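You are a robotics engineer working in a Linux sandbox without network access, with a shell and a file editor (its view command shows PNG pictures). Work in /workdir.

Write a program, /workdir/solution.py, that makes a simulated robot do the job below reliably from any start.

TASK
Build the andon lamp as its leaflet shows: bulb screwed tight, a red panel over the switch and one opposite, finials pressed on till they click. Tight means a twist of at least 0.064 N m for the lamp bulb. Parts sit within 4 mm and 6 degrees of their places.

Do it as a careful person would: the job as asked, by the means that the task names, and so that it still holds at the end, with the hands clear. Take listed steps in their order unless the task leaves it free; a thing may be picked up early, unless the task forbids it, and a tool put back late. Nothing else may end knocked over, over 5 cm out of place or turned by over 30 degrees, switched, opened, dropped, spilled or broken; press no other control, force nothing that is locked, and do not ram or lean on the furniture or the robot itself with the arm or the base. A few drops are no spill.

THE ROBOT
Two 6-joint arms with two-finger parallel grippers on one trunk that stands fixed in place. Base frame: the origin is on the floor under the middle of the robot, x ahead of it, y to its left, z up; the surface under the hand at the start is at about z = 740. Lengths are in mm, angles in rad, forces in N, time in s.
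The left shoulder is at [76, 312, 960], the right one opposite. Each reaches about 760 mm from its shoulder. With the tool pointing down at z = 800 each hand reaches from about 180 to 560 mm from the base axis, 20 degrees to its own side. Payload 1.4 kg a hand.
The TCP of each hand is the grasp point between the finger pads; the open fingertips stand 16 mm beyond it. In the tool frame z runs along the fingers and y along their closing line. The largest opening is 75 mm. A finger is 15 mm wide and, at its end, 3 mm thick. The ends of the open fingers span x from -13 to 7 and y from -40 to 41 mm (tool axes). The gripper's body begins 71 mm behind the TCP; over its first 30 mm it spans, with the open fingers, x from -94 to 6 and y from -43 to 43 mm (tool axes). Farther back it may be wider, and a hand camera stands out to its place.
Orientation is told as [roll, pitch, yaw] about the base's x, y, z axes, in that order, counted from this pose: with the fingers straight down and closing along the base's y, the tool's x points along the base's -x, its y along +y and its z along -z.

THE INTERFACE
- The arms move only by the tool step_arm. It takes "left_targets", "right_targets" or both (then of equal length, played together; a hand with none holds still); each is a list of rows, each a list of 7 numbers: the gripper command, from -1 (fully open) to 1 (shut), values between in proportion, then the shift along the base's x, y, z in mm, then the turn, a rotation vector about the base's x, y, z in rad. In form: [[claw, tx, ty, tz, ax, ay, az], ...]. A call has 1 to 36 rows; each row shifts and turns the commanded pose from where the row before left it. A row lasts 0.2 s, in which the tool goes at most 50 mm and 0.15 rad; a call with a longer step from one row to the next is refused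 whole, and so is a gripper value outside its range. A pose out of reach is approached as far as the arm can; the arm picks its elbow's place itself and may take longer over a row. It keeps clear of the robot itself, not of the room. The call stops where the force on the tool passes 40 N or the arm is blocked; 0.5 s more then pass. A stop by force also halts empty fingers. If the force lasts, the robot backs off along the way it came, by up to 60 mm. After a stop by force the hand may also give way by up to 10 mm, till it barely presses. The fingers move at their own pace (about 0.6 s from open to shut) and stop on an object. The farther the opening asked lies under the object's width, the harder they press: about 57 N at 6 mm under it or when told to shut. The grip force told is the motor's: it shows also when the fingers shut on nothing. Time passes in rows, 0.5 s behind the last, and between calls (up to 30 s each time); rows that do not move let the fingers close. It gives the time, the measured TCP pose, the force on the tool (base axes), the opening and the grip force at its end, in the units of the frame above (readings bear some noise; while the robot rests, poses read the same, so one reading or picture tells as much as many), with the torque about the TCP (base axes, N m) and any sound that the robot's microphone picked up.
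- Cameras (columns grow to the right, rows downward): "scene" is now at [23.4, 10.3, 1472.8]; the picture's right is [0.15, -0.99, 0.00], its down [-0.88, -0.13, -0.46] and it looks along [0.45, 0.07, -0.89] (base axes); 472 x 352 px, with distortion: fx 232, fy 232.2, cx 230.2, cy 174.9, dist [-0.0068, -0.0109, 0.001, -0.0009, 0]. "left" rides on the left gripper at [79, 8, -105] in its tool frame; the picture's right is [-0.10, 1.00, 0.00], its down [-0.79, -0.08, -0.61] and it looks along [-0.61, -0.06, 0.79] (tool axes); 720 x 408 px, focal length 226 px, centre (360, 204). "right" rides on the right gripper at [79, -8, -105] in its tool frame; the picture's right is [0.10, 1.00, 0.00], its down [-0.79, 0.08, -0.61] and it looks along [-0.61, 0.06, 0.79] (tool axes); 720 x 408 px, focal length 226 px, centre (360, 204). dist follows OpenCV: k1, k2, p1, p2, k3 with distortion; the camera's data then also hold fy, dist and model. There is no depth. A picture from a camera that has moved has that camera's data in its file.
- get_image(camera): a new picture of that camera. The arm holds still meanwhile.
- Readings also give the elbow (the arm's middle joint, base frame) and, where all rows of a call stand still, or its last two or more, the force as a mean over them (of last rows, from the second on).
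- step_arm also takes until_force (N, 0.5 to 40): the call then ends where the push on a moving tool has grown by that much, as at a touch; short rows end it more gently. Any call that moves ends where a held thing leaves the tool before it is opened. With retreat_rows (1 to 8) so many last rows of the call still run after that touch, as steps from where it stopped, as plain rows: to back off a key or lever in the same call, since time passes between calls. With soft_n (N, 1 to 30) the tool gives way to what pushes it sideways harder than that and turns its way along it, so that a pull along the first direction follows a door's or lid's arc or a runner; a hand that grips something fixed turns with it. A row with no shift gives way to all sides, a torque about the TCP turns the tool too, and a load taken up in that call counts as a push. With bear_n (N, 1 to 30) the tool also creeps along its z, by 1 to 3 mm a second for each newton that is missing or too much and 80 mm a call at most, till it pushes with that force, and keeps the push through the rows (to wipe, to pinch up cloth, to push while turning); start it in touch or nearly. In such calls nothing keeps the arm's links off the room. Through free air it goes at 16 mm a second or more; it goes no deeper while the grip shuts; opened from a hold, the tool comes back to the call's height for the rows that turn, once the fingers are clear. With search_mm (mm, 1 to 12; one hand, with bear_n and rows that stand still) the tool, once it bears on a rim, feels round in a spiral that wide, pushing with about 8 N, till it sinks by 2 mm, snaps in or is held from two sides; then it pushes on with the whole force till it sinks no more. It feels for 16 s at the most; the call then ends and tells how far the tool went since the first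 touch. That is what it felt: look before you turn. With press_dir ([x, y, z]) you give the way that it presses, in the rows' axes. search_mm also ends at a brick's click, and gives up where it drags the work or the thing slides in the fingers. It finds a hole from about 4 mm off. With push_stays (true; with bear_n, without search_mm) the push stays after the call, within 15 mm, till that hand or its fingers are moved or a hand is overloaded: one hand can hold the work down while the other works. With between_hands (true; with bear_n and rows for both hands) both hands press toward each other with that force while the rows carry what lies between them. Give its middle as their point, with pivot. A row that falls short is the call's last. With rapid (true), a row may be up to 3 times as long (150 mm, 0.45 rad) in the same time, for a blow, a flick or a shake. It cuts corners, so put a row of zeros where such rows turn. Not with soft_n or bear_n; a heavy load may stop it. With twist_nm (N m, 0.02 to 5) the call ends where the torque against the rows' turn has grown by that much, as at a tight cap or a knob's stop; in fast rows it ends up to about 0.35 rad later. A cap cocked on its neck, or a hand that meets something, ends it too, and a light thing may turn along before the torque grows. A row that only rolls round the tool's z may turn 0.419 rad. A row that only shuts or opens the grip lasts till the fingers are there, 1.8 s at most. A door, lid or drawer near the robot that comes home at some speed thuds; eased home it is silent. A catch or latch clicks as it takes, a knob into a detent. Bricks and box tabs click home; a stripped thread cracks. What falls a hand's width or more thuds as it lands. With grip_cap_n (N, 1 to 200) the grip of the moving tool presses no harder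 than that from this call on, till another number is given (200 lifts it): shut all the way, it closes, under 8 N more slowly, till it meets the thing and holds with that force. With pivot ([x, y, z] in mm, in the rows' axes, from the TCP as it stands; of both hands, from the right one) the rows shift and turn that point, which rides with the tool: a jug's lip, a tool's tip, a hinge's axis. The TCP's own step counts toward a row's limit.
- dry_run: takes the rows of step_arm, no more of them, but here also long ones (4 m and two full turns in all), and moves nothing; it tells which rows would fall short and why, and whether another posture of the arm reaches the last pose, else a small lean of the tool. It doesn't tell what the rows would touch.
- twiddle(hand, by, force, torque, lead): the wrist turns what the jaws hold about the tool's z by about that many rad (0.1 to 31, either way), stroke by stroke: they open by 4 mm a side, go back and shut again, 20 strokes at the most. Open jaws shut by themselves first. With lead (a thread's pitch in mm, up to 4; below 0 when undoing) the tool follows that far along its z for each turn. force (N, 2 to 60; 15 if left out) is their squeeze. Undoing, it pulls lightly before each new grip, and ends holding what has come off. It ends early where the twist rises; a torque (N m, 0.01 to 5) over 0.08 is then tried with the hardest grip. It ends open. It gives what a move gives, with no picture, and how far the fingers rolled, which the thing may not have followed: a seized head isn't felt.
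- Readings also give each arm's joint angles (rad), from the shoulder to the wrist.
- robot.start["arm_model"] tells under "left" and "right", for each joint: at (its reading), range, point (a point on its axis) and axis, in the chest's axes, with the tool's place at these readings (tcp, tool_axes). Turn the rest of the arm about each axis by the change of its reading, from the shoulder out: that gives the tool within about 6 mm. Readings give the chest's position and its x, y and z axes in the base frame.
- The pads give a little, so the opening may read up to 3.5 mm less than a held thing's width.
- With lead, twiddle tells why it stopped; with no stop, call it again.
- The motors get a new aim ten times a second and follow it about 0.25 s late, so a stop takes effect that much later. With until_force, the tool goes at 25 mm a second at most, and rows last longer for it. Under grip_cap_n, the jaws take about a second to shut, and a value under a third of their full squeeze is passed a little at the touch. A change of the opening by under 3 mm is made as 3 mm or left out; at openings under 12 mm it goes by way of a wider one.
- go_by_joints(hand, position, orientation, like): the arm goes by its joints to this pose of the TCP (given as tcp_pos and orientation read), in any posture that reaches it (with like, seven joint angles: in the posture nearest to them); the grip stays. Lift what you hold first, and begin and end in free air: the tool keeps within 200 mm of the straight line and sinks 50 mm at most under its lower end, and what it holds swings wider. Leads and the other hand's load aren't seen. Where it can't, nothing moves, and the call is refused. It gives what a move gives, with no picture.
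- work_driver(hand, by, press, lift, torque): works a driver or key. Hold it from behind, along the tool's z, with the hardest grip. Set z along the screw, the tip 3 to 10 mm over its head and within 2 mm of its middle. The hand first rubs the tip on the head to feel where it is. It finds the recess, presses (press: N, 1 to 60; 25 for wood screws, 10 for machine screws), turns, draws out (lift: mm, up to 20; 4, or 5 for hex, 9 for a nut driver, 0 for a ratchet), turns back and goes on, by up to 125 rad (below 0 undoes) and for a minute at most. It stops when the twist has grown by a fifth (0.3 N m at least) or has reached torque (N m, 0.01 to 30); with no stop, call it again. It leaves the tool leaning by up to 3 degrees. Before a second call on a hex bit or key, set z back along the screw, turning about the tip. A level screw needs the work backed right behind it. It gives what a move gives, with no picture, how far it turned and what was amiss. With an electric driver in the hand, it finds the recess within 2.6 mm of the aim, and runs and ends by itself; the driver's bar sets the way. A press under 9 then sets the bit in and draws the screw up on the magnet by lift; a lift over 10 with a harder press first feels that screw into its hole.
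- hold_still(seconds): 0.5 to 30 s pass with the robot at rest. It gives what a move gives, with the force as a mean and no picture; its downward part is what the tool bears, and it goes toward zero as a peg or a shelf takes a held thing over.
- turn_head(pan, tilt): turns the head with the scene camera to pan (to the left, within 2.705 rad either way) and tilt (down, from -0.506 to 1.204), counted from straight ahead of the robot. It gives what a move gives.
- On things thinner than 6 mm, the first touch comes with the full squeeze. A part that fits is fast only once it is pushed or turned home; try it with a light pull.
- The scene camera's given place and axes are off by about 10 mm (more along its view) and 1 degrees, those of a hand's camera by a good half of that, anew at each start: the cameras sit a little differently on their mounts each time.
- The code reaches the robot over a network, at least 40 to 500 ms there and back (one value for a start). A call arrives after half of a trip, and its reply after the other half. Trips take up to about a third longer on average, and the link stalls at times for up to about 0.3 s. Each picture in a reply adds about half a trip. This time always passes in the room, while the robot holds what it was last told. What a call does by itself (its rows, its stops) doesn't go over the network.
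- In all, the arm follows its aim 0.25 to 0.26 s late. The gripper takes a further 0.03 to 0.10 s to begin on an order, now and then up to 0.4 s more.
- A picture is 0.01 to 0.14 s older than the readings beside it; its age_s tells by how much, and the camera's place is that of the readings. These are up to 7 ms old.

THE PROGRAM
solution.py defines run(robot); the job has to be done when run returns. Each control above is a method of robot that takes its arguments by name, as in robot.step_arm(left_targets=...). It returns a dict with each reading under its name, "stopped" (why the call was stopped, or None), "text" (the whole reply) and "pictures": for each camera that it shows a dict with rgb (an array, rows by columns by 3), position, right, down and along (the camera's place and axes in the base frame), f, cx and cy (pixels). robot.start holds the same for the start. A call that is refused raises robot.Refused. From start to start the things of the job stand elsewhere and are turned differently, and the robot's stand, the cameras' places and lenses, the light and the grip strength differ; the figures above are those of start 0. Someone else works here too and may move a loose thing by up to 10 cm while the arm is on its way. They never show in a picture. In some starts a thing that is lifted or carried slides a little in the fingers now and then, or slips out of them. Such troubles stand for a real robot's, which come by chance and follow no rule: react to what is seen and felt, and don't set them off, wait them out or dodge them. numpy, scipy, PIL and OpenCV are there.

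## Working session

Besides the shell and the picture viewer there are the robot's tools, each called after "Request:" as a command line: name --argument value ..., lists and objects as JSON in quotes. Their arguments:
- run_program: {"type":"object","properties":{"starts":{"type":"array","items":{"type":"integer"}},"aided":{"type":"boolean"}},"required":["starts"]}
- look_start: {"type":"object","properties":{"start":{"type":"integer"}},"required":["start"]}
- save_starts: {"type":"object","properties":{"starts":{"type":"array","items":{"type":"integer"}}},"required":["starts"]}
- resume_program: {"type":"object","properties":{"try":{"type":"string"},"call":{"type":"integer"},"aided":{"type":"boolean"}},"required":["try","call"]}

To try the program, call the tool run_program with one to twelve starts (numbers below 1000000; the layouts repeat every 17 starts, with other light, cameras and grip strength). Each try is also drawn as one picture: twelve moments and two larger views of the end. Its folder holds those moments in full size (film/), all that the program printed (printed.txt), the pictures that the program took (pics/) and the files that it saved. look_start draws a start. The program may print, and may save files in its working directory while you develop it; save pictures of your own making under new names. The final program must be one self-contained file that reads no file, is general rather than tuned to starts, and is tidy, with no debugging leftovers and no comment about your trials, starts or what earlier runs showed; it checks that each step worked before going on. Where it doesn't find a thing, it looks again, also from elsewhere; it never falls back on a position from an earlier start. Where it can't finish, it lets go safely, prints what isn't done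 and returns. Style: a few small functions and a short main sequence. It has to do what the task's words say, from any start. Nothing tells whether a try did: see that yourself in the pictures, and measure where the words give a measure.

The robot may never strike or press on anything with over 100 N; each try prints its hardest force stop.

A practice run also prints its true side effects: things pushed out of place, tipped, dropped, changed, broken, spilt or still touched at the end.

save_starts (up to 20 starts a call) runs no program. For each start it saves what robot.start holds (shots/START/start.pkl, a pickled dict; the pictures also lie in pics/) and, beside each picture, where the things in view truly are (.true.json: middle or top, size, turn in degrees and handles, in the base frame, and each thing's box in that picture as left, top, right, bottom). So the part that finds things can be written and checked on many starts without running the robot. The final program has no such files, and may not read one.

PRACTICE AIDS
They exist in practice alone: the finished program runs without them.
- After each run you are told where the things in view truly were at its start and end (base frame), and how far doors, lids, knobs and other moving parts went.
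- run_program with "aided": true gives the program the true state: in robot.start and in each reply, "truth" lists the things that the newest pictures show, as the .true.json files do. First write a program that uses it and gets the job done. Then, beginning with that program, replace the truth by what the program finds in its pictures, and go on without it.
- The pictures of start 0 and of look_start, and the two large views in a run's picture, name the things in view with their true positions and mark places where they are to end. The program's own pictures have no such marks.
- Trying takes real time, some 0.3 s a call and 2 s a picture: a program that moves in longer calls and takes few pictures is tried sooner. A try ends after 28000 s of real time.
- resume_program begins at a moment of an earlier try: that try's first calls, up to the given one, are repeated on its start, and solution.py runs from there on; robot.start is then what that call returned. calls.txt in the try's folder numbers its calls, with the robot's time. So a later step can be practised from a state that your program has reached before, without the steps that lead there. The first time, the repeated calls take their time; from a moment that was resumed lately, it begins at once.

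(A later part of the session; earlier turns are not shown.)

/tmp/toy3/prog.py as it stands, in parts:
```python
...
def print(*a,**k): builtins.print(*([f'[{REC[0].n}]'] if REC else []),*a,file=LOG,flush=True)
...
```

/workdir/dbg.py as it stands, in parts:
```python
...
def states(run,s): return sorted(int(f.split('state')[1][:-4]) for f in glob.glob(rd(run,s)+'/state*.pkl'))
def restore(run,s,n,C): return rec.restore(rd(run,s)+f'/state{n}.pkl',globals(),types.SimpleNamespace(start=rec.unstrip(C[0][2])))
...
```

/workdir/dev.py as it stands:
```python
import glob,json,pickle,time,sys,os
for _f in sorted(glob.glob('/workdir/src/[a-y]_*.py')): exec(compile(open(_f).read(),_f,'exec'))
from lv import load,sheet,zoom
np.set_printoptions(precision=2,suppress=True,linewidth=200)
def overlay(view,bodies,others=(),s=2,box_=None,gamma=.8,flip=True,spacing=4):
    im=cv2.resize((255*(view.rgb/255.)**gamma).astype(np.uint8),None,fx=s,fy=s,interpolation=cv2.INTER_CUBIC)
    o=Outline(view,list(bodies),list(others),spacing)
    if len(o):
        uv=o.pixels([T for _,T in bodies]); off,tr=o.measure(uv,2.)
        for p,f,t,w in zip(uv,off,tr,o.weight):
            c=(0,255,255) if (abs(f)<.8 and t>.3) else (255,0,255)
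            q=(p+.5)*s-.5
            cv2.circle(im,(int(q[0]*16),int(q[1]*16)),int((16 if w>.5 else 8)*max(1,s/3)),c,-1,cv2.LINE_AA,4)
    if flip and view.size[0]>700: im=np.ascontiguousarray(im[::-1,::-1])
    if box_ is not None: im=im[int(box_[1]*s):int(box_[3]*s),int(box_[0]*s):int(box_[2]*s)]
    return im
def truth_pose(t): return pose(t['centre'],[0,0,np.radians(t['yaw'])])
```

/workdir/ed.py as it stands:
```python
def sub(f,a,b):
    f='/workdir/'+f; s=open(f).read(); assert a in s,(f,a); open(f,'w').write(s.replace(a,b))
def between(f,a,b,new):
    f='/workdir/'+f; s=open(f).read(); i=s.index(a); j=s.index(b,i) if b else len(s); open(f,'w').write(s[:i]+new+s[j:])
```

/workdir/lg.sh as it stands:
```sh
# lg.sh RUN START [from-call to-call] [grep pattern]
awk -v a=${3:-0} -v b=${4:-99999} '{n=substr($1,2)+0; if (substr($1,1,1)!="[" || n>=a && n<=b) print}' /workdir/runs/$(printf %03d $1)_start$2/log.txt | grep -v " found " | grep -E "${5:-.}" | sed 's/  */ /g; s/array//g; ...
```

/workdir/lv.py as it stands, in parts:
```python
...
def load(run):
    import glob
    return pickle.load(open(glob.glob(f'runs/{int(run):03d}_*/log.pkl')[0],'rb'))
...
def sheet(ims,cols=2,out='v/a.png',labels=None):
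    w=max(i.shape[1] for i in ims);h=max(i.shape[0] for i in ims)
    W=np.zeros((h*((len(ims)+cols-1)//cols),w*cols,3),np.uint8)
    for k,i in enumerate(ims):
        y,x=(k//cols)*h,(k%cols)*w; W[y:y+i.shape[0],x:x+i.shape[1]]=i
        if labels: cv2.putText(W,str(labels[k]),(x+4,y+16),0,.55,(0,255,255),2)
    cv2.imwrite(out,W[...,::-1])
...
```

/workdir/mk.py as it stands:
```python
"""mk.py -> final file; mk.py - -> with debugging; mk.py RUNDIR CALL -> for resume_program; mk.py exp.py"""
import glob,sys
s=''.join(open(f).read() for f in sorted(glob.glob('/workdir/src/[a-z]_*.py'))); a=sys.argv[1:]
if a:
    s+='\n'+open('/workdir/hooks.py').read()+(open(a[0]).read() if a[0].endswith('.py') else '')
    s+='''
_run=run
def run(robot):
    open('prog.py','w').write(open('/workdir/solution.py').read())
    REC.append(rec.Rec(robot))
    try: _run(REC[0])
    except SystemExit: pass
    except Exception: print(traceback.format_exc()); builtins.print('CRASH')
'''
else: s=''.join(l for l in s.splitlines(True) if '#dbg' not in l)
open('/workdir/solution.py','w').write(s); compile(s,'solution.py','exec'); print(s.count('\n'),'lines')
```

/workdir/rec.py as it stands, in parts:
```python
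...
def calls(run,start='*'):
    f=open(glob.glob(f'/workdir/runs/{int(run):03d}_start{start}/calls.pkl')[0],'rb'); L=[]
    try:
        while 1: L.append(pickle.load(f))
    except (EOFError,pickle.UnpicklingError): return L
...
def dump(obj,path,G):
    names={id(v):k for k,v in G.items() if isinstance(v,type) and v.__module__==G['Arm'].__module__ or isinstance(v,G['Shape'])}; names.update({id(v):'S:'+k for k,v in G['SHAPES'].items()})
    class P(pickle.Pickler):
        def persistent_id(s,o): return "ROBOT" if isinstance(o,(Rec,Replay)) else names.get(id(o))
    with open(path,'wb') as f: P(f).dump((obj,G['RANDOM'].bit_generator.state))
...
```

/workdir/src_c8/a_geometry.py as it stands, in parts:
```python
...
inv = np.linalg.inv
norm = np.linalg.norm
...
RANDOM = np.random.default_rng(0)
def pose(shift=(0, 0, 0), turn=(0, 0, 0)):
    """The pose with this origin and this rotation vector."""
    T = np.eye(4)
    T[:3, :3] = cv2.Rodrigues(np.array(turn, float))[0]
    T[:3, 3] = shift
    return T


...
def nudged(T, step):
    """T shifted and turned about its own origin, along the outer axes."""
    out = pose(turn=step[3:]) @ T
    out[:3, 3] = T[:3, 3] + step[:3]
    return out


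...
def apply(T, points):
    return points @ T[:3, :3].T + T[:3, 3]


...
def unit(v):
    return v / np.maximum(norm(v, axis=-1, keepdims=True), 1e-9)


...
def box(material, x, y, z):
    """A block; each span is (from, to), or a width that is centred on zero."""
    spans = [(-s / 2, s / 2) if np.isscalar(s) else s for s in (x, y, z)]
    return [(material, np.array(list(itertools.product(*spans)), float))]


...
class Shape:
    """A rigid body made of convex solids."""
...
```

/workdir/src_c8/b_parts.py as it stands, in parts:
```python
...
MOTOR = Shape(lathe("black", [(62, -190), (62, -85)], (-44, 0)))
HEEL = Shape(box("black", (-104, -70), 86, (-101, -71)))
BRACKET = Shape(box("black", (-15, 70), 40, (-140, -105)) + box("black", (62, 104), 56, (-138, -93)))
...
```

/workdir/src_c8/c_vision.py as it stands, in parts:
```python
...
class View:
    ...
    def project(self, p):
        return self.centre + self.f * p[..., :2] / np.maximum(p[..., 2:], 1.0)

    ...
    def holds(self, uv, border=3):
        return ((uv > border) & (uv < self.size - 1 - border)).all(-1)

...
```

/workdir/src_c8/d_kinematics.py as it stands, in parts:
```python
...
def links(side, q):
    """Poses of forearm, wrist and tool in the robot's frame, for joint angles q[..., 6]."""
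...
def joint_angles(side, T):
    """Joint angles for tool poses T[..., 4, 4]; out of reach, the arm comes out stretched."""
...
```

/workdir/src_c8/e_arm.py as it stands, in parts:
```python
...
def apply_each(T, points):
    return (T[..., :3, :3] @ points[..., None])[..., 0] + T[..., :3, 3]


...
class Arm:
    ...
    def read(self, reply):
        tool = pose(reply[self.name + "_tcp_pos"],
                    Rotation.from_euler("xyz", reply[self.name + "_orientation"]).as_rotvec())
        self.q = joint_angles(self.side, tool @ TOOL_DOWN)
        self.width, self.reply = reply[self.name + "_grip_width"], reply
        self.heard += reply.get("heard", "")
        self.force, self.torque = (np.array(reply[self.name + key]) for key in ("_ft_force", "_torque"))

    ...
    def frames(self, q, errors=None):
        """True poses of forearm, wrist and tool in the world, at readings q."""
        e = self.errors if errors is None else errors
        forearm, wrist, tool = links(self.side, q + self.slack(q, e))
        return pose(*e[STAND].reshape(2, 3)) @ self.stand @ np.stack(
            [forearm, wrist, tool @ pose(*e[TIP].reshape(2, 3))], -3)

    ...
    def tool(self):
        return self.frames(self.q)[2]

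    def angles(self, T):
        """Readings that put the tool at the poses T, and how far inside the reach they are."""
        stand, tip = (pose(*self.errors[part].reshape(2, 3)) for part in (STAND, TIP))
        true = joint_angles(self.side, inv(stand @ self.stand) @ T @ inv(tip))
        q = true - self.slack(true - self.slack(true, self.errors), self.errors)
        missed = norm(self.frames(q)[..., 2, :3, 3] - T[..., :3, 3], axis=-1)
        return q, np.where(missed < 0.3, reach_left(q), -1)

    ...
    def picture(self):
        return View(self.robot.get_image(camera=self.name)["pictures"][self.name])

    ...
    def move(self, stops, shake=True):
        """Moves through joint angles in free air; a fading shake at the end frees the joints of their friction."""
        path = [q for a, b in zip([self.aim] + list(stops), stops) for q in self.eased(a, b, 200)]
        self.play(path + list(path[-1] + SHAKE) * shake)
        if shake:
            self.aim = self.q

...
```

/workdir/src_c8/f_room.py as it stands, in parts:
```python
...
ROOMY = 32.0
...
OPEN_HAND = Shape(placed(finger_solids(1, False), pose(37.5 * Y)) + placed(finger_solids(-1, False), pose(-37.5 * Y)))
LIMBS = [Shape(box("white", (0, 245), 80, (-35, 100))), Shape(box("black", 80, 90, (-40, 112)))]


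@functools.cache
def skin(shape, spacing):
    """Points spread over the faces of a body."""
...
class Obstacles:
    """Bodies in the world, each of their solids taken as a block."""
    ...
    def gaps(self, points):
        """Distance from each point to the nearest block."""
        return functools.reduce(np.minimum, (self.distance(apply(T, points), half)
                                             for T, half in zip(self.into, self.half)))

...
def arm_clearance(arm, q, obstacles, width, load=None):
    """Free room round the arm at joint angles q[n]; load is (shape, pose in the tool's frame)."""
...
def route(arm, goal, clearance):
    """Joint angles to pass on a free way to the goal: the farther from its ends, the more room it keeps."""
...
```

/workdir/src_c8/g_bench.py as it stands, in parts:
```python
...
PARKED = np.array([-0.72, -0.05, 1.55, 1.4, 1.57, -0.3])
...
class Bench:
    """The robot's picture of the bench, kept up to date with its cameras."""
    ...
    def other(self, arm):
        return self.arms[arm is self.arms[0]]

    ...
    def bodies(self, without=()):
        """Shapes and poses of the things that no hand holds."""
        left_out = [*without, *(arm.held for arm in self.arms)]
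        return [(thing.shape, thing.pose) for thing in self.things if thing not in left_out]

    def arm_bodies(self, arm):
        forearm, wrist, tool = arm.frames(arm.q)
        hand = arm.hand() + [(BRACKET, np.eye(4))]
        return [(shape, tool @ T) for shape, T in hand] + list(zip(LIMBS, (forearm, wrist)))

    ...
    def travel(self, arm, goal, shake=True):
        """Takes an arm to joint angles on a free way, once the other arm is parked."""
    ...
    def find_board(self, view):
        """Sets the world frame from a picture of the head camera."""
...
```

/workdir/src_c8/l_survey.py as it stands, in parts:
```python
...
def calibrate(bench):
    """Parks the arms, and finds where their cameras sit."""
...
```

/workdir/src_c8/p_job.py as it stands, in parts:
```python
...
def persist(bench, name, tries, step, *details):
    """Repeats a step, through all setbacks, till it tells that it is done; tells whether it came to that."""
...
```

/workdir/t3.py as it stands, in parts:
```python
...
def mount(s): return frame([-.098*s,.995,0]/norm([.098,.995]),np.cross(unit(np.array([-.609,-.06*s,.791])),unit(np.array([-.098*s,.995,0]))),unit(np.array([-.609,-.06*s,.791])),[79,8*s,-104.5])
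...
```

View /workdir/runs/023_start73/film.png

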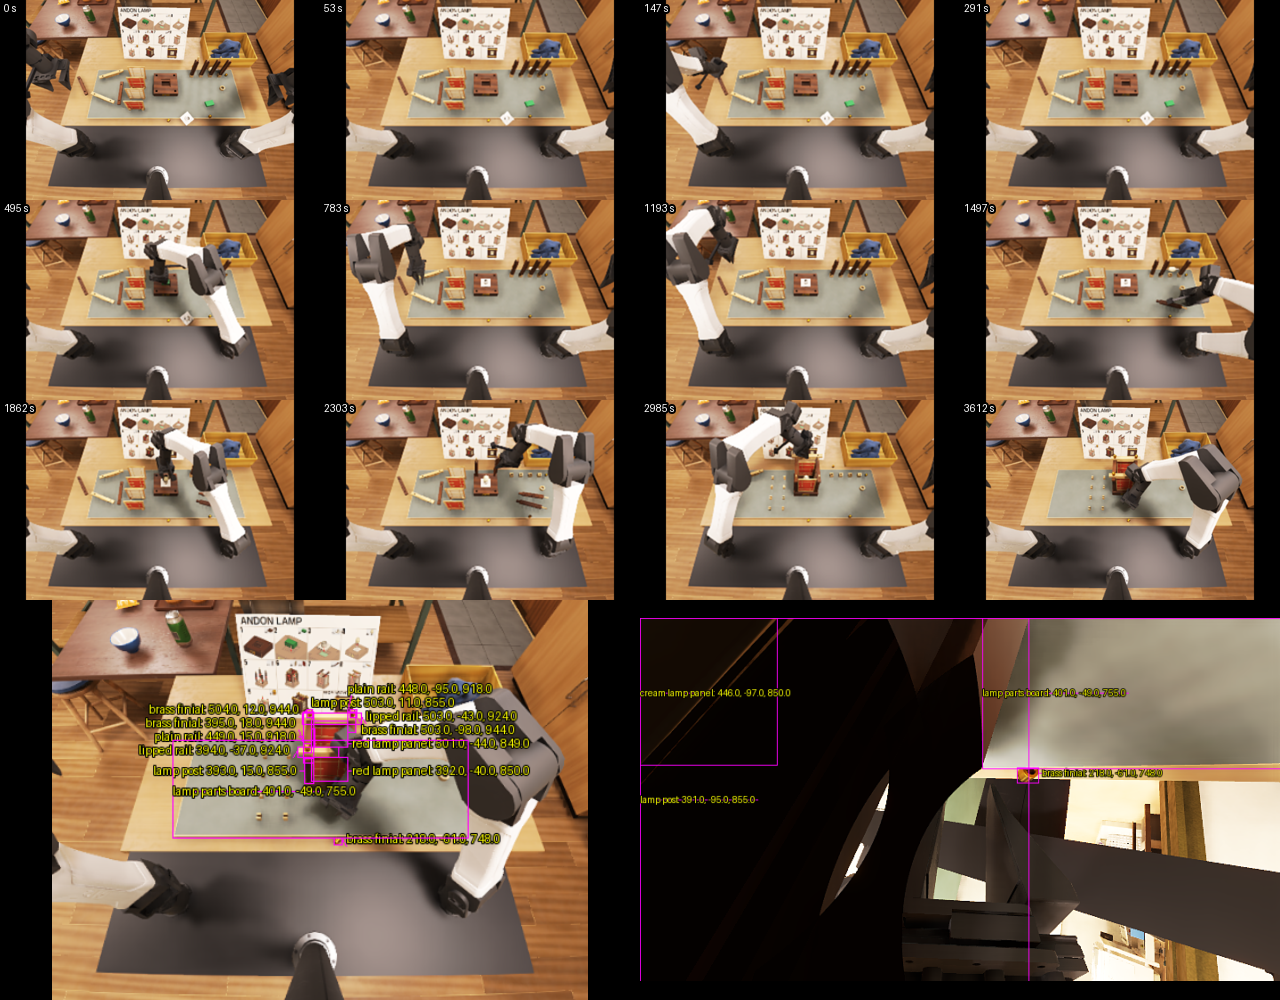

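```bash
cd /workdir && cat > t57.py <<'E'
from dbg import *
for d in sorted(glob.glob('runs/02[2-9]_*')):
    run,s=int(d[5:8]),int(d.split('start')[1]); C=rec.calls(run,s); L=[(n,[l for l in c[2]['text'].split('\n') if 'leant' in l or 'struck' in l or 'hit' in l]) for n,c in enumerate(C)]
    L=[(n,l[0][:70]) for n,l in L if l]
    if L: print(run,s,L[:4])
C=rec.calls(23,73); b,_=restore(23,73,1034,C); a=b.arms[1]
for n in (1052,1055):
    a.read(C[n][2]); F=a.frames(a.q); print(a.q)
    rail=[t for t in b.things if t.kind=='lipped rail' and t.pose[0,3]<0][0]
    P=np.concatenate([apply(t.pose,skin(t.shape,4)) for t in b.things if t.seated])
    for nm,T,sh in zip(('fore','wrist','tool','tool','tool','tool'),list(F)+[F[2]]*3,LIMBS+[BRACKET,MOTOR,HEEL,a.palm]):
        g=Obstacles([(sh,T)]).gaps(P); print(nm,g.min().round(1),P[g.argmin()],apply(inv(T),P[g.argmin()]))
    print('wrist origin',F[1][:3,3],'tool',F[2][:3,3],F[2][:3,2])
E
python t57.py; python - <<'E'
import sys; sys.path.insert(0,'/workdir')
import os; os.chdir('/workdir')
from dbg import *
C=rec.calls(23,73)
print([k for k in C[0][2]]); print(C[0][2]['arm_model']['right'])
E
```

```text
22 63 [(633, 'the right forearm leant on something, up to 8 N'), (636, 'the right forearm leant on something, up to 5 N'), (757, 'the right forearm leant on something, up to 23 N'), (758, 'the right forearm leant on something, up to 26 N')]
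23 70 [(220, 'the right forearm leant on something, up to 9 N')]
23 73 [(969, 'the right forearm leant on something, up to 7 N'), (971, 'the right forearm leant on something, up to 6 N'), (972, 'the right forearm leant on something, up to 5 N'), (1052, 'the right forearm leant on something, up to 21 N')]
[ 0.62  0.39  2.1   0.75  0.88 -2.  ]
fore 107.2 [-67.81 -76.95 182.5 ] [352.24 -37.98  15.67]
wrist 4.8 [-67.81 -76.95 182.5 ] [ 44.79 -37.98 -33.05]
tool -3.8 [-60.54 -62.29 103.06] [ 68.46 -24.14 -96.85]
tool 20.0 [-80.66 -45.04 171.5 ] [   6.61  -36.69 -134.3 ]
tool 80.6 [-65.6    3.98 182.5 ] [  -7.93  -86.7  -128.1 ]
tool 46.7 [-80.66 -45.04 160.5 ] [  13.23  -35.12 -125.65]
wrist origin [-122.67  -69.29  220.88] tool [-164.57  -13.78   64.69] [-0.44  0.44 -0.79]
[ 0.62  0.42  2.09  0.74  0.88 -2.  ]
fore 99.8 [-67.81 -76.95 182.5 ] [344.84 -39.57  18.67]
wrist -0.5 [-80.84 -63.24 171.5 ] [ 39.47 -20.74 -37.32]
tool -5.1 [-60.51 -62.29  97.15] [ 67.3  -21.25 -98.06]
tool 15.0 [-80.66 -45.04 171.5 ] [   2.06  -34.2  -140.56]
tool 77.8 [-79.1   46.96 171.5 ] [ -31.67 -110.68 -102.09]
tool 46.7 [-58.78 -10.55 125.7 ] [ 31.86 -68.55 -99.35]
wrist origin [-120.61  -66.12  213.82] tool [-163.07  -12.53   57.11] [-0.44  0.43 -0.79]
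['stopped', 'text', 'time', 'left_tcp_pos', 'left_orientation', 'left_ft_force', 'left_torque', 'left_grip_width', 'left_gripper_force', 'left_joint angles', 'left_elbow', 'right_tcp_pos', 'right_orientation', 'right_ft_force', 'right_torque', 'right_grip_width', 'right_gripper_force', 'right_joint angles', 'right_elbow', 'chest position', 'chest axes', 'head pan, tilt', 'truth', 'pictures', 'arm_model']
{'at': [-0.77405, 0.08273, 0.0, 1.74463, 1.3172, 1.57446, -0.77021], 'range': [[-2.58309, 3.01942], [-1.53589, 2.05949], [0.0, 0.0], [0.03491, 3.05433], [-1.53589, 1.53589], [0.03491, 3.10669], [-2.05949, 2.05949]], 'point': [[60.0, -300.0, -40.9], [74.3, -314.0, 0.0], [74.3, -314.0, 0.0], [89.9, -329.2, 263.1], [270.3, -505.5, 259.0], [298.3, -533.0, 184.8], [269.9, -505.4, 149.7]], 'axis': [[0.0, 0.0, 1.0], [0.6991, 0.7151, 0.0], [0.0, 0.0, 0.0], [0.6991, 0.7151, 0.0], [0.6991, 0.7151, 0.0], [-0.7151, 0.6991, 0.003], [-0.0047, -0.0005, -1.0]], 'slides': [False, False, False, False, False, False, False], 'tcp': [225.3, -505.3, 18.9], 'tool_axes': [[-1.0, 0.0039, 0.0047], [0.0039, 1.0, -0.0005], [-0.0047, -0.0005, -1.0]]}
```

```bash
cd /workdir && cat > t58.py <<'E'
from dbg import *
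def study_call(run,s,n,sh=3):
    C=rec.calls(run,s); st=max(k for k in states(run,s) if k<n); b,_=restore(run,s,st,C); k=C[n][1]; a=b.arms['right_targets' in k]; rows=np.array(k[a.name+'_targets'])
    a.read([c[2] for c in C[:n] if 'left_tcp_pos' in c[2]][-1]); T=links(a.side,a.q)[2]; Q=[a.q]
    for r in rows: T=nudged(T,r[1:]); Q.append(joint_angles(a.side,T))
    P=np.concatenate([apply(t.pose,skin(t.shape,4)) for t in b.things if t.kind not in('table','board','leaflet','bin')])
    a.read(C[n][2]); print(run,s,n,'end q',a.q,'cmd',Q[-1])
    for i,q in list(enumerate(Q))[::sh]+[(-1,a.q)]:
        F=a.frames(q); o=''
        for nm,T,shp in zip(('fore','wrist','brack','motor'),list(F)+[F[2]]*3,LIMBS+[BRACKET,MOTOR]):
            g=Obstacles([(shp,T)]).gaps(P); o+=f' {nm} {g.min():.0f}'+(str(apply(inv(T),P[g.argmin()]).round()) if g.min()<25 else '')
        print(i,q,o)
study_call(23,73,1052,2)
study_call(23,70,220,9)
study_call(23,73,969,9)
E
python t58.py; W=200 ./lg.sh 23 70 212 224;  W=200 ./lg.sh 23 73 960 974
```

```text
23 73 1052 end q [ 0.62  0.39  2.1   0.75  0.88 -2.  ] cmd [ 0.64  0.44  2.13  0.8   0.87 -2.  ]
0 [1.07 0.53 1.82 0.83 1.8  0.91]  fore 137 wrist 67 brack 132 motor 69
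2 [1.08 0.5  1.77 0.84 1.78 0.96]  fore 144 wrist 79 brack 133 motor 69
4 [1.1  0.43 1.68 0.85 1.74 1.04]  fore 163 wrist 115 brack 147 motor 89
6 [1.11 0.4  1.64 0.86 1.72 1.08]  fore 175 wrist 132 brack 160 motor 106
8 [1.08 0.38 1.66 0.87 1.67 0.94]  fore 171 wrist 124 brack 153 motor 98
10 [1.03 0.36 1.71 0.89 1.58 0.64]  fore 167 wrist 106 brack 141 motor 84
12 [0.97 0.33 1.75 0.91 1.48 0.34]  fore 160 wrist 93 brack 131 motor 75
14 [0.91 0.31 1.79 0.94 1.38 0.05]  fore 153 wrist 87 brack 121 motor 71
16 [ 0.85  0.28  1.84  0.96  1.28 -0.25]  fore 147 wrist 90 brack 109 motor 72
18 [ 0.79  0.26  1.88  0.98  1.19 -0.55]  fore 145 wrist 86 brack 96 motor 77
20 [ 0.74  0.23  1.93  1.    1.09 -0.85]  fore 144 wrist 75 brack 84 motor 71
22 [ 0.68  0.2   1.97  1.02  1.   -1.14]  fore 147 wrist 72 brack 69 motor 67
24 [ 0.62  0.17  2.02  1.04  0.91 -1.44]  fore 153 wrist 75 brack 56 motor 67
26 [ 0.58  0.15  2.06  1.05  0.83 -1.68]  fore 159 wrist 77 brack 46 motor 70
28 [ 0.57  0.18  2.07  1.03  0.82 -1.76]  fore 153 wrist 66 brack 38 motor 64
30 [ 0.62  0.36  2.1   0.9   0.86 -1.91]  fore 115 wrist 21[ 61. -38. -36.] brack 22[  19.  -42. -140.] motor 33
32 [ 0.64  0.46  2.11  0.82  0.88 -1.99]  fore 88 wrist 9[ 49. -47.  -3.] brack 12[  62.  -40. -121.] motor 17[   3.  -37. -169.]
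34 [ 0.63  0.43  2.13  0.8   0.87 -2.01]  fore 95 wrist 14[ 54. -43.  -8.] brack 11[ 85. -39. -92.] motor 20[   6.  -40. -164.]
36 [ 0.64  0.44  2.13  0.8   0.87 -2.  ]  fore 92 wrist 12[ 52. -44.  -6.] brack 11[ 84. -39. -94.] motor 19[   5.  -39. -166.]
-1 [ 0.62  0.39  2.1   0.75  0.88 -2.  ]  fore 107 wrist 5[ 45. -38. -33.] brack -4[ 68. -24. -97.] motor 20[   7.  -37. -134.]
23 70 220 end q [ 0.35  0.87  1.39  0.82  1.32 -1.44] cmd [ 0.35  0.88  1.4   0.83  1.32 -1.43]
0 [ 0.35  0.84  1.33  0.95  1.32 -1.43]  fore 126 wrist 41 brack 22[  85.  -50. -120.] motor 43
9 [ 0.34  0.86  1.41  0.82  1.31 -1.44]  fore 120 wrist 37 brack 22[ 119.  -43. -144.] motor 44
-1 [ 0.35  0.87  1.39  0.82  1.32 -1.44]  fore 120 wrist 34 brack 17[ 92. -45. -94.] motor 39
23 73 969 end q [ 0.46  0.39  2.27  0.81  1.79 -0.56] cmd [ 0.47  0.41  2.26  0.8   1.78 -0.58]
0 [-0.71 -0.04  1.53  1.41  1.57 -0.31]  fore 390 wrist 393 brack 383 motor 393
9 [ 0.01  0.24  1.97  1.04  1.7  -0.48]  fore 173 wrist 137 brack 185 motor 137
18 [ 0.47  0.43  2.24  0.82  1.8  -0.57]  fore 91 wrist 38 brack 113 motor 38
-1 [ 0.46  0.39  2.27  0.81  1.79 -0.56]  fore 100 wrist 46 brack 120 motor 48
[212] seen 0.78 0.61 216 [-0.5 -0.7 -0.1 12.7 1.3 -5.3]
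[214] at grasp [0.5 -0.1 0.8 -0.8 3.1 -1.7] [-0.7 0.3 -0.4] (([-0.1, -0.3, 0.2]), -73.0, 123)
[215] shut 31.1 32.0 14.9 [1.2 -0.4 1 -2.9 0.5 -2.5] [-0.8 1 -0.2]
[219] grasp 0.26 0.32 331 [-1 -0.2 -0.8 -1 -3.6 -2.6] [0.1 -0.4 -3.7 5 98.9 4.2]
[960] press 12 [0.6 1.1 -3.5 8.8 -3.5 4.4] [-1.7 0.4 11.2] 15.0 
[961] press 14 [-0.3 0.9 -4.2 8.8 -3.6 2.5] [-2.4 1 12.5] 15.0 
[962] press 16 [-0.2 0 -4 7 -0.3 2] [4.3 0.1 17.2] 15.0 
[963] press 18 [-0.6 1.5 -5.3 11 1.1 3.8] [2.4 0 17.3] 15.0 heard: snap
[967] == finial [55 -55] call 967 t=3304 cpu=1046
[967] move finial right 2.3 [-199.6 -244.7 9.2] to [54.1 -53 192.6] None [25 25] 16.0
[970] seen 0.6 0.7 144 [-0.5 0.6 0.1 1.7 -0.1 -0.3]
[972] at grasp [1.5 4.2 -0.6 1.7 -7 20.8] [-1 0.3 0.1] (([-21.8, 233 , -12.2]), -128.0, 90)
[974] shut 15.0 15.6 54.7 [0.1 0.4 0.5 5.5 -2.5 -0.7] [0.4 -0.3 -0.3]
```

```bash
cd /workdir && cat > t58.py <<'E'
from dbg import *
def near(run,s,ns):
    C=rec.calls(run,s)
    for n in ns:
        st=max(k for k in states(run,s) if k<n); b,_=restore(run,s,st,C); k=C[n][1]; a=b.arms['right_targets' in k]
        P=np.concatenate([apply(t.pose,skin(t.shape,4)) for t in b.things if t.kind not in('table','board')])
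        a.read(C[n][2]); F=a.frames(a.q); o=''
        for nm,T,shp in zip(('fore','wrist'),list(F),LIMBS):
            g=Obstacles([(shp,T)]).gaps(P); o+=f' {nm} {g.min():.0f}'+str(apply(inv(T),P[g.argmin()]).round())
        print(run,s,n,a.q,o)
near(22,63,[633,636,757,758]); near(23,70,[220]); near(23,73,[969,971,972,1052])
# pictures of one arm from the other hand
best=[]
for s in (68,70,72,74,78):
    C=rec.calls(23,s); n0=states(23,s)[0]; b,_=restore(23,s,n0,C)
    for u in range(8,len(C)):
        if C[u][0]=='get_image' and C[u][1]['camera']!='scene':
            for a in b.arms: a.read([c[2] for c in C[max(u-5,0):u] if 'left_tcp_pos' in c[2]][-1] if any('left_tcp_pos' in c[2] for c in C[max(u-5,0):u]) else C[0][2])
            a=b.arms[C[u][1]['camera']=='right']; o=b.other(a); p=apply(inv(a.tool@a.mount),o.frames(o.q)[1][:3,3]); uv=a.lens.project(p)
            if p[2]>50 and a.lens.holds(uv,60) and abs(uv[0]-360)>130: best.append((norm(p),s,u))
print(sorted(best)[:8])
E
python t58.py
```

```text
22 63 633 [0.55 0.53 2.03 0.61 2.11 1.74]  fore 96[341.  25.  59.] wrist 14[ 54.  44. -14.]
22 63 636 [0.59 0.47 1.96 0.79 2.11 1.82]  fore 114[359.   9.  23.] wrist 17[ 57.  29. -41.]
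22 63 757 [0.33 0.39 2.21 0.55 2.47 1.88]  fore 135[362. 108.  81.] wrist 76[ 83. 108. -11.]
22 63 758 [0.34 0.38 2.23 0.5  2.47 1.86]  fore 135[362. 108.  87.] wrist 77[ 84. 108. -12.]
23 70 220 [ 0.35  0.87  1.39  0.82  1.32 -1.44]  fore 120[ 342. -111.   15.] wrist 34[ 69.  -5. -58.]
23 73 969 [ 0.46  0.39  2.27  0.81  1.79 -0.56]  fore 100[345.  30.  98.] wrist 46[86. 35.  8.]
23 73 971 [ 0.48  0.42  2.27  0.8   1.78 -0.56]  fore 91[336.  21. 105.] wrist 44[84. 27. 18.]
23 73 972 [ 0.46  0.51  2.35  0.6   1.8  -0.59]  fore 63[304.  16. 122.] wrist 43[83. 34. 52.]
23 73 1052 [ 0.62  0.39  2.1   0.75  0.88 -2.  ]  fore 107[352. -38.  16.] wrist 5[ 45. -38. -33.]
[(np.float64(812.6594079704274), 74, 614)]
```

```bash
cd /workdir && cat > x4.py <<'E'
def run(robot):
    b=Bench(robot); calibrate(b); find_board(b)
    for a in b.arms: persist(b,'x',5,get_bearings,a)
    L,R=b.arms; out=[]
    b.travel(L,PARKED)
    for q in ([0.55,0.3,1.6,0.9,1.57,0.0],[0.45,0.2,1.9,-0.6,1.57,0.0],[0.5,0.4,1.3,1.3,1.57,1.5]):
        b.travel(R,np.array(q)); W=R.frames(R.q)[1]; target=apply(W,np.array([30.,0,30]))
        obst=Obstacles(b.bodies()+b.arm_bodies(R)+[(Shape(box('black',(-40,100),100,(-60,130))),W)],ROOMY)
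        n=20000; T=np.tile(np.eye(4),(n,1,1)); T[:,:3,:3]=Rotation.random(n,random_state=1).as_matrix()
        spot=L.mount[:3,3]+np.outer(RANDOM.uniform(230,300,n),unit(np.array([-0.25,0.45,0.97])))
        T[:,:3,3]=target-apply_each(T,spot); Q,reach=L.angles(T); Q=Q[reach>0.1]; Q=Q[arm_clearance(L,Q,obst,20)>=31]
        eyes=unit(apply(inv(W),(L.frames(Q)[:,2]@L.mount)[:,:3,3])-[30,0,30])
        for d in (Y,X+0.6*Y,-Z+0.5*Y):
            k=(eyes@d).argmax()
            try: L.move(route(L,Q[k],lambda q:arm_clearance(L,q,obst,20)))
            except Setback as e: print(e); continue
            v=L.picture(); v.pose=L.tool@L.mount; out.append((v.rgb,v.pose,R.frames(R.q),R.q,eyes[k],R.width)); print(q,eyes[k])
        L.move(route(L,PARKED,lambda q:arm_clearance(L,q,obst,20)))
    import pickle; pickle.dump(out,open('wrist.pkl','wb'))
E
python mk.py x4.py
```

```text
2414 lines
```

Request:
run_program --starts '[68]' --aided true

```text
start 68: the program ran to its end; ended at 160 s after 40 calls; force stops 0; side effects: none; picture: runs/024_start68/film.png
truly, at the start (base frame, mm): battery pack middle [257.0, -17.0, 759.0], turned 159.0 degrees; bulb holder middle [248.0, -198.0, 766.0], turned -104.0 degrees; lamp post middle [515.0, -120.0, 839.0], turned -90.0 degrees; red lamp panel middle [283.0, 220.0, 813.0], turned -90.0 degrees; plain rail middle [390.0, 325.0, 756.0], turned 0.0 degrees; lamp post middle [515.0, -180.0, 839.0], turned -90.0 degrees; cream lamp panel middle [353.0, 220.0, 813.0], turned -90.0 degrees; plain rail middle [390.0, 370.0, 756.0], turned 0.0 degrees; lamp post middle [515.0, -240.0, 839.0], turned -90.0 degrees; red lamp panel middle [423.0, 220.0, 813.0], turned -90.0 degrees; lipped rail middle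 [483.0, 474.0, 762.0], turned -82.0 degrees; lamp post middle [515.0, -300.0, 839.0], turned -90.0 degrees; cream lamp panel middle [493.0, 220.0, 813.0], turned -90.0 degrees; lipped rail middle [382.0, 495.0, 762.0], turned 36.0 degrees; lamp bulb middle [459.0, -310.0, 767.0], turned 30.0 degrees; brass finial middle [452.0, -57.0, 760.0], turned -174.0 degrees
truly, at the end (base frame, mm): battery pack middle [257.0, -17.0, 759.0], turned 159.0 degrees; bulb holder middle [248.0, -198.0, 766.0], turned -104.0 degrees; lamp post middle [515.0, -120.0, 839.0], turned -90.0 degrees; red lamp panel middle [283.0, 220.0, 813.0], turned -90.0 degrees; plain rail middle [390.0, 325.0, 756.0], turned 0.0 degrees; lamp post middle [515.0, -180.0, 839.0], turned -90.0 degrees; cream lamp panel middle [353.0, 220.0, 813.0], turned -90.0 degrees; plain rail middle [390.0, 370.0, 756.0], turned 0.0 degrees; lamp post middle [515.0, -240.0, 839.0], turned -90.0 degrees; red lamp panel middle [423.0, 220.0, 813.0], turned -90.0 degrees; lipped rail middle [483.0, 474.0, 762.0], turned -82.0 degrees; lamp post middle [515.0, -300.0, 839.0], turned -90.0 degrees; cream lamp panel middle [493.0, 220.0, 813.0], turned -90.0 degrees; lipped rail middle [382.0, 495.0, 762.0], turned 36.0 degrees; lamp bulb middle [459.0, -310.0, 767.0], turned 30.0 degrees; brass finial middle [452.0, -57.0, 760.0], turned -174.0 degrees
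```

```bash
cd /workdir && cat runs/024_start68/log.txt; cat > t59.py <<'E'
from dev import *
out=pickle.load(open('runs/024_start68/wrist.pkl','rb')); ims=[]
for k in map(int,sys.argv[1:]):
    rgb,cam,F,q,eye,w=out[k]; s=2.2
    pr=lambda p:(np.array([359.5,203.5])+226.4*p[...,:2]/p[...,2:])
    c=pr(apply(inv(cam)@F[1],np.array([0.,0,20]))); x0,y0=int(c[0]-140),int(c[1]-130)
    im=cv2.warpAffine((255*(rgb/255.)**.6).astype(np.uint8),np.array([[s,0,-x0*s],[0,s,-y0*s]]),(int(280*s),int(260*s)),flags=cv2.INTER_CUBIC)
    for sh,T,col in ((LIMBS[0],F[0],(0,255,0)),(LIMBS[1],F[1],(0,255,255)),(BRACKET,F[2],(255,0,255)),(MOTOR,F[2],(255,255,0))):
        for e in sh.edges:
            if (e[2]@e[3])<.6:
                a,b=((pr(apply(inv(cam)@T,e[:2]))-[x0,y0])*s).astype(int); cv2.line(im,tuple(a),tuple(b),col,1,cv2.LINE_AA)
    ims.append(im)
sheet(ims,2,labels=sys.argv[1:])
E
python t59.py 0 1 2 3
```

```text
[14] [0.55, 0.3, 1.6, 0.9, 1.57, 0.0] [0. 1. 0.]
[17] [0.55, 0.3, 1.6, 0.9, 1.57, 0.0] [0.6 0.7 0.3]
[17]   tight route 16
[20] [0.55, 0.3, 1.6, 0.9, 1.57, 0.0] [-0.   0.7 -0.7]
[25] [0.45, 0.2, 1.9, -0.6, 1.57, 0.0] [ 0.  1. -0.]
[27] [0.45, 0.2, 1.9, -0.6, 1.57, 0.0] [ 0.7  0.7 -0.1]
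[30] [0.45, 0.2, 1.9, -0.6, 1.57, 0.0] [-0.4  0.5 -0.8]
[35] [0.5, 0.4, 1.3, 1.3, 1.57, 1.5] [0. 1. 0.]
[37] [0.5, 0.4, 1.3, 1.3, 1.57, 1.5] [ 0.6  0.7 -0.4]
[39] [0.5, 0.4, 1.3, 1.3, 1.57, 1.5] [ 0.1  0.9 -0.5]
```

View /workdir/v/a.png

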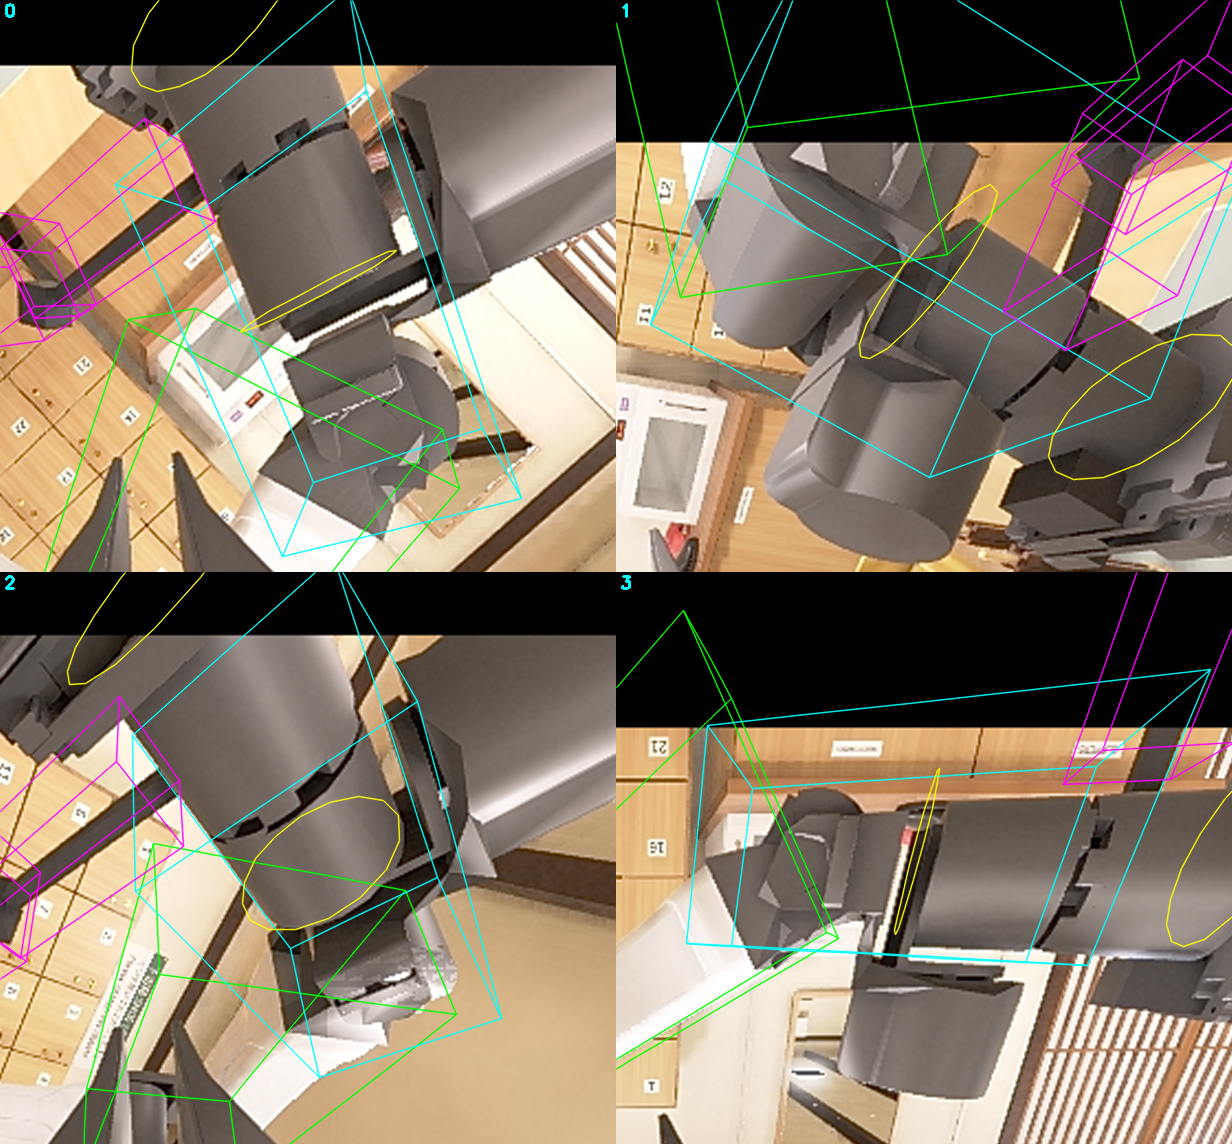

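```bash
cd /workdir && python - <<'E'
from ed import *
sub('src/f_room.py','''LIMBS = [Shape(box("white", (0, 245), 80, (-35, 100))), Shape(box("black", 80, 90, (-40, 112)))]''',
'''LIMBS = [Shape(box("white", (0, 245), 80, (-35, 100))),
         Shape(box("black", (-35, 40), 70, (-32, 40)) + box("black", (-35, 40), 90, (40, 108))
               + box("black", (40, 95), 62, (-31, 40)))]''')
E
sed -i 's/x0,y0=int(c\[0\]-140),int(c\[1\]-130)/x0,y0=int(c[0]-150),int(c[1]-100)/; s/np.array(\[0.,0,20\])/np.array([30.,0,20])/; s/(int(280\*s),int(260\*s))/(int(300*s),int(200*s))/' t59.py; python t59.py 1 3 4 6
```

```text
(no output)
```

View /workdir/v/a.png

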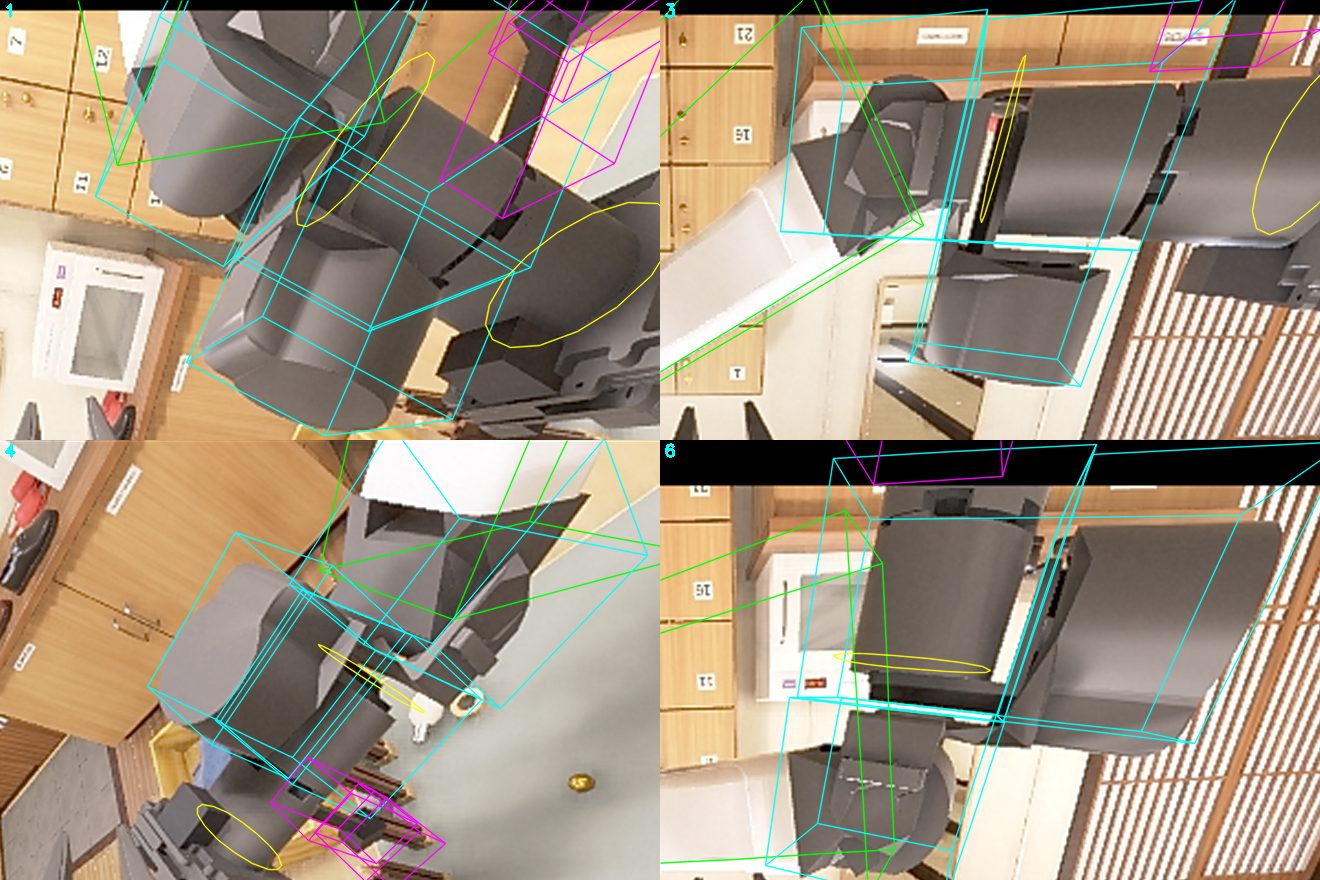

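```bash
cd /workdir && sed -i 's/62, (-31, 40)))\]/62, (-31, 45)))]/' src/f_room.py; grep -E "bulb|setback|move|==" runs/023_start73/log.txt | sed 's/np.float64//g; s/array//g; s/  */ /g; s/\. / /g' | awk '/== post/{exit} 1' | grep -v "stroke\| bulb [0-9-]" | cut -c1-210 | head -70
```

```text
[10] == find the parts call 10 t=25 cpu=8
[89] found bulb [ 110 -314 24.] 1 0.21 (([ 4.2, -5.2, -7.9]), -60.0, 90)
[91] examined bulb [ 110 -314 24.] [((0.78), 245)] (([ 104., -316., 24.]), 1, True, 120, (0.49), (0.14), (([10 , -2.9, -7.9]), -60.0, 90))
[91] found bulb [ 117 -317 14.] 0 0.21 (([-2.6, -1.7, 2.1]), -60.0, 90)
[93] examined bulb [ 117 -317 14.] [((0.65), 271)] (([ 114., -318., 16.]), 0, True, 90, (0.65), (0.3), (([ 0 , -0.6, -0.1]), -60.0, 90))
[96] examined bulb [ 114 -318 16.] [((0.65), 268), ((0.79), 254)] (([ 114., -319., 16.]), 0, False, 90, (0.62), (0.26), (([-0.1, -0.4, -0.3]), -60.0, 90))
[103] == make room call 103 t=460 cpu=240
[103] == battery [0 0.] call 103 t=460 cpu=242
[103] move battery right 5.6 [-123.2 -252.7 8.1] to [-0.2 -0 31.3] None [0 0.] 30.0
[118] == holder [0 0.] call 118 t=506 cpu=247
[118] move holder right 1.2 [-213.7 -114.6 15.6] to [-0.4 0 45.2] None [ 5 10.] 26.0
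[134] == bulb [0 0.] call 134 t=549 cpu=253
[167] found bulb [ 97 -249 16.] 0 0.19 (([ 20.5, -70.3, -0.1]), -4.0, 90)
[169] examined bulb [ 97 -249 16.] [((0.69), 261)] (([ 84., -257., 16.]), 0, True, 90, (0.45), (0.14), (([ 33.2, -61.7, -0.1]), -4.0, 90))
[169] setback: no bulb is in sight
[186] found bulb [ 107 -198 24.] 1 0.15 (([ 9.9, -121.3, -8 ]), -4.0, 90)
[188] examined bulb [ 107 -198 24.] [((0.6), 268)] (([ 92., -171., 16.]), 0, True, 90, (0.31), (0.12), (([ 25.5, -147.7, -0.2]), -4.0, 90))
[203] setback: no bulb is in sight
[228] found bulb [-39 200 16.] 0 0.16 (([ 155.7, -519.5, -0.1]), -4.0, 90)
[230] examined bulb [-39 200 16.] [((0.63), 214)] (([-89., 240., 16.]), 0, True, 90, (0.24), (0.09), (([ 205.6, -559 , -0.2]), -4.0, 90))
[237] found bulb [ 118 -301 16.] 0 0.19 (([ -1.4, -18.3, -0.1]), -4.0, 90)
[239] examined bulb [ 118 -301 16.] [((0.72), 295)] (([ 120., -308., 13.]), 1, True, 120, (0.54), (0.21), (([ -3.1, -10.7, 3.1]), -4.0, 90))
[241] examined bulb [ 120 -308 13.] [((0.72), 296), ((0.75), 261)] (([ 114., -313., 24.]), 1, True, 120, (0.38), (0.19), (([ 3.3, -5.5, -7.9]), -4.0, 90))
[241] setback: no bulb is in sight
[252] found bulb [216 -42 13.] 1 0.16 (([ -98.7, -277.5, 3 ]), -4.0, 90)
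[254] examined bulb [216 -42 13.] [((0.77), 233)] (([217., -48., 13.]), 1, True, 120, (0.35), (0.06), (([ -99.7, -270.8, 3.1]), -4.0, 90))
[275] setback: no bulb is in sight
[300] found bulb [ 117 -318 16.] 0 0.32 (([ 0.4, -0.9, -0.2]), -4.0, 90)
[302] examined bulb [ 117 -318 16.] [((0.77), 273)] (([ 114., -318., 16.]), 0, True, 90, (0.57), (0.19), (([ 3.2, -1.5, -0.1]), -4.0, 90))
[306] examined bulb [ 114 -318 16.] [((0.77), 271), ((0.72), 278)] (([ 104., -309., 26.]), 1, False, 125, (0.5), (0.21), (([ 12.7, -10.3, -10.3]), -4.0, 90))
[313] setback: no bulb is in sight
[332] found bulb [ 121 -316 13.] 1 0.31 (([-4.4, -3.4, 3.1]), -4.0, 90)
[334] examined bulb [ 121 -316 13.] [((0.72), 287)] (([ 128., -298., 9.]), 0, False, 102, (0.58), (0.25), (([-11.2, -20.9, 6.5]), -4.0, 90))
[336] examined bulb [ 128 -298 9.] [((0.72), 305), ((0.76), 280)] (([ 134., -278., 5.]), 0, True, 90, (0.47), (0.2), (([-17.1, -41.3, 10.9]), -4.0, 90))
[336] found bulb [ 115 -317 20.] 1 0.28 (([ 2 , -2.4, -3.7]), -4.0, 90)
[338] examined bulb [ 115 -317 20.] [((0.71), 283)] (([ 116., -310., 24.]), 1, True, 120, (0.41), (0.17), (([ 0.5, -8.8, -8 ]), -4.0, 90))
[340] examined bulb [ 116 -310 24.] [((0.71), 283), ((0.56), 326)] (([ 116., -317., 24.]), 1, True, 120, (0.52), (0.2), (([ 1.2, -1.7, -7.9]), -4.0, 90))
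[349] found bulb [ 124 -319 13.] 1 0.24 (([-6.9, -0.4, 3.1]), -4.0, 90)
[352] examined bulb [ 124 -319 13.] [((0.69), 249)] (([ 117., -320., 16.]), 0, True, 90, (0.78), (0.34), (([ 0.1, 0.6, -0.1]), -4.0, 90))
[354] examined bulb [ 117 -320 16.] [((0.69), 245), ((0.77), 300)] (([ 117., -320., 16.]), 0, True, 90, (0.78), (0.32), (([ 0.1, 0.6, -0.2]), -4.0, 90))
[354] move post right 6.8 [ 75 -290 88.] to [-132 -263.5 9.3] 0 [60 30.] 18.0
[372] move post right 6.8 [ 75 -350 88.] to [ -73.7 -286.3 9.3] 0 [60 30.] 18.0
[388] move bulb right 13.4 [ 116.9 -319.6 16.2] to [-141 -396.4 16.2] 0 [40 40.] 41.0
[390] setback: the bulb is not where it was
[392] examined bulb [ 117 -320 15.] [((0.64), 159)] (([ 122., -333., 13.]), 1, True, 120, (0.4), (0.14), (([-4.6, 13.6, 3.1]), -4.0, 90))
[397] found bulb [ 117 -318 16.] 0 0.35 (([-0.1, -0.6, -0.1]), -4.0, 90)
[399] examined bulb [ 117 -318 16.] [((0.59), 184)] (([ 117., -320., 16.]), 0, True, 90, (0.82), (0.46), (([-0.5, 0.6, -0.1]), -4.0, 90))
[401] examined bulb [ 117 -320 16.] [((0.59), 184), ((0.7), 184)] (([ 117., -320., 16.]), 0, True, 90, (0.75), (0.39), (([-0.5, 0.6, -0.1]), -4.0, 90))
[401] move bulb right 13.3 [ 117.5 -319.6 16.1] to [-169 -397.9 16.2] 0 [40 40.] 41.0
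[416] examined bulb [-169 -398 16.] [((0.78), 166)] (([-170., -396., 16.]), 0, True, 90, (0.71), (0.47), (([-0.1, 0.1, -0.2]), -134.0, 90))
[418] examined bulb [-170 -396 16.] [((0.78), 167), ((0.68), 159)] (([-170., -396., 16.]), 0, True, 90, (0.75), (0.49), (([-0.1, 0 , -0.1]), -134.0, 90))
[418] move bulb right 3.0 [-169.9 -396 16.1] to [-0.2 0.3 78.7] None [30 60.] 32.0
[434] setback: the bulb does not go in
[434] move bulb right 3.8 [ 8.7 -0.5 6.1] to [ 12.1 -229.8 16.2] 0 [180 11.] 31.0
[443] examined bulb [ 12 -230 16.] [((0.69), 197)] (([ 14., -236., 16.]), 0, True, 90, (0.77), (0.48), (([-0.3, 0.3, -0.2]), 170.0, 90))
[445] examined bulb [ 14 -236 16.] [((0.69), 195), ((0.57), 179)] (([ 14., -236., 16.]), 0, True, 90, (0.73), (0.42), (([-0.2, 0.1, -0.1]), 170.0, 90))
[445] move bulb right 3.0 [ 14.2 -236.1 16.1] to [ 0.2 -0 78.7] None [30 60.] 32.0
```

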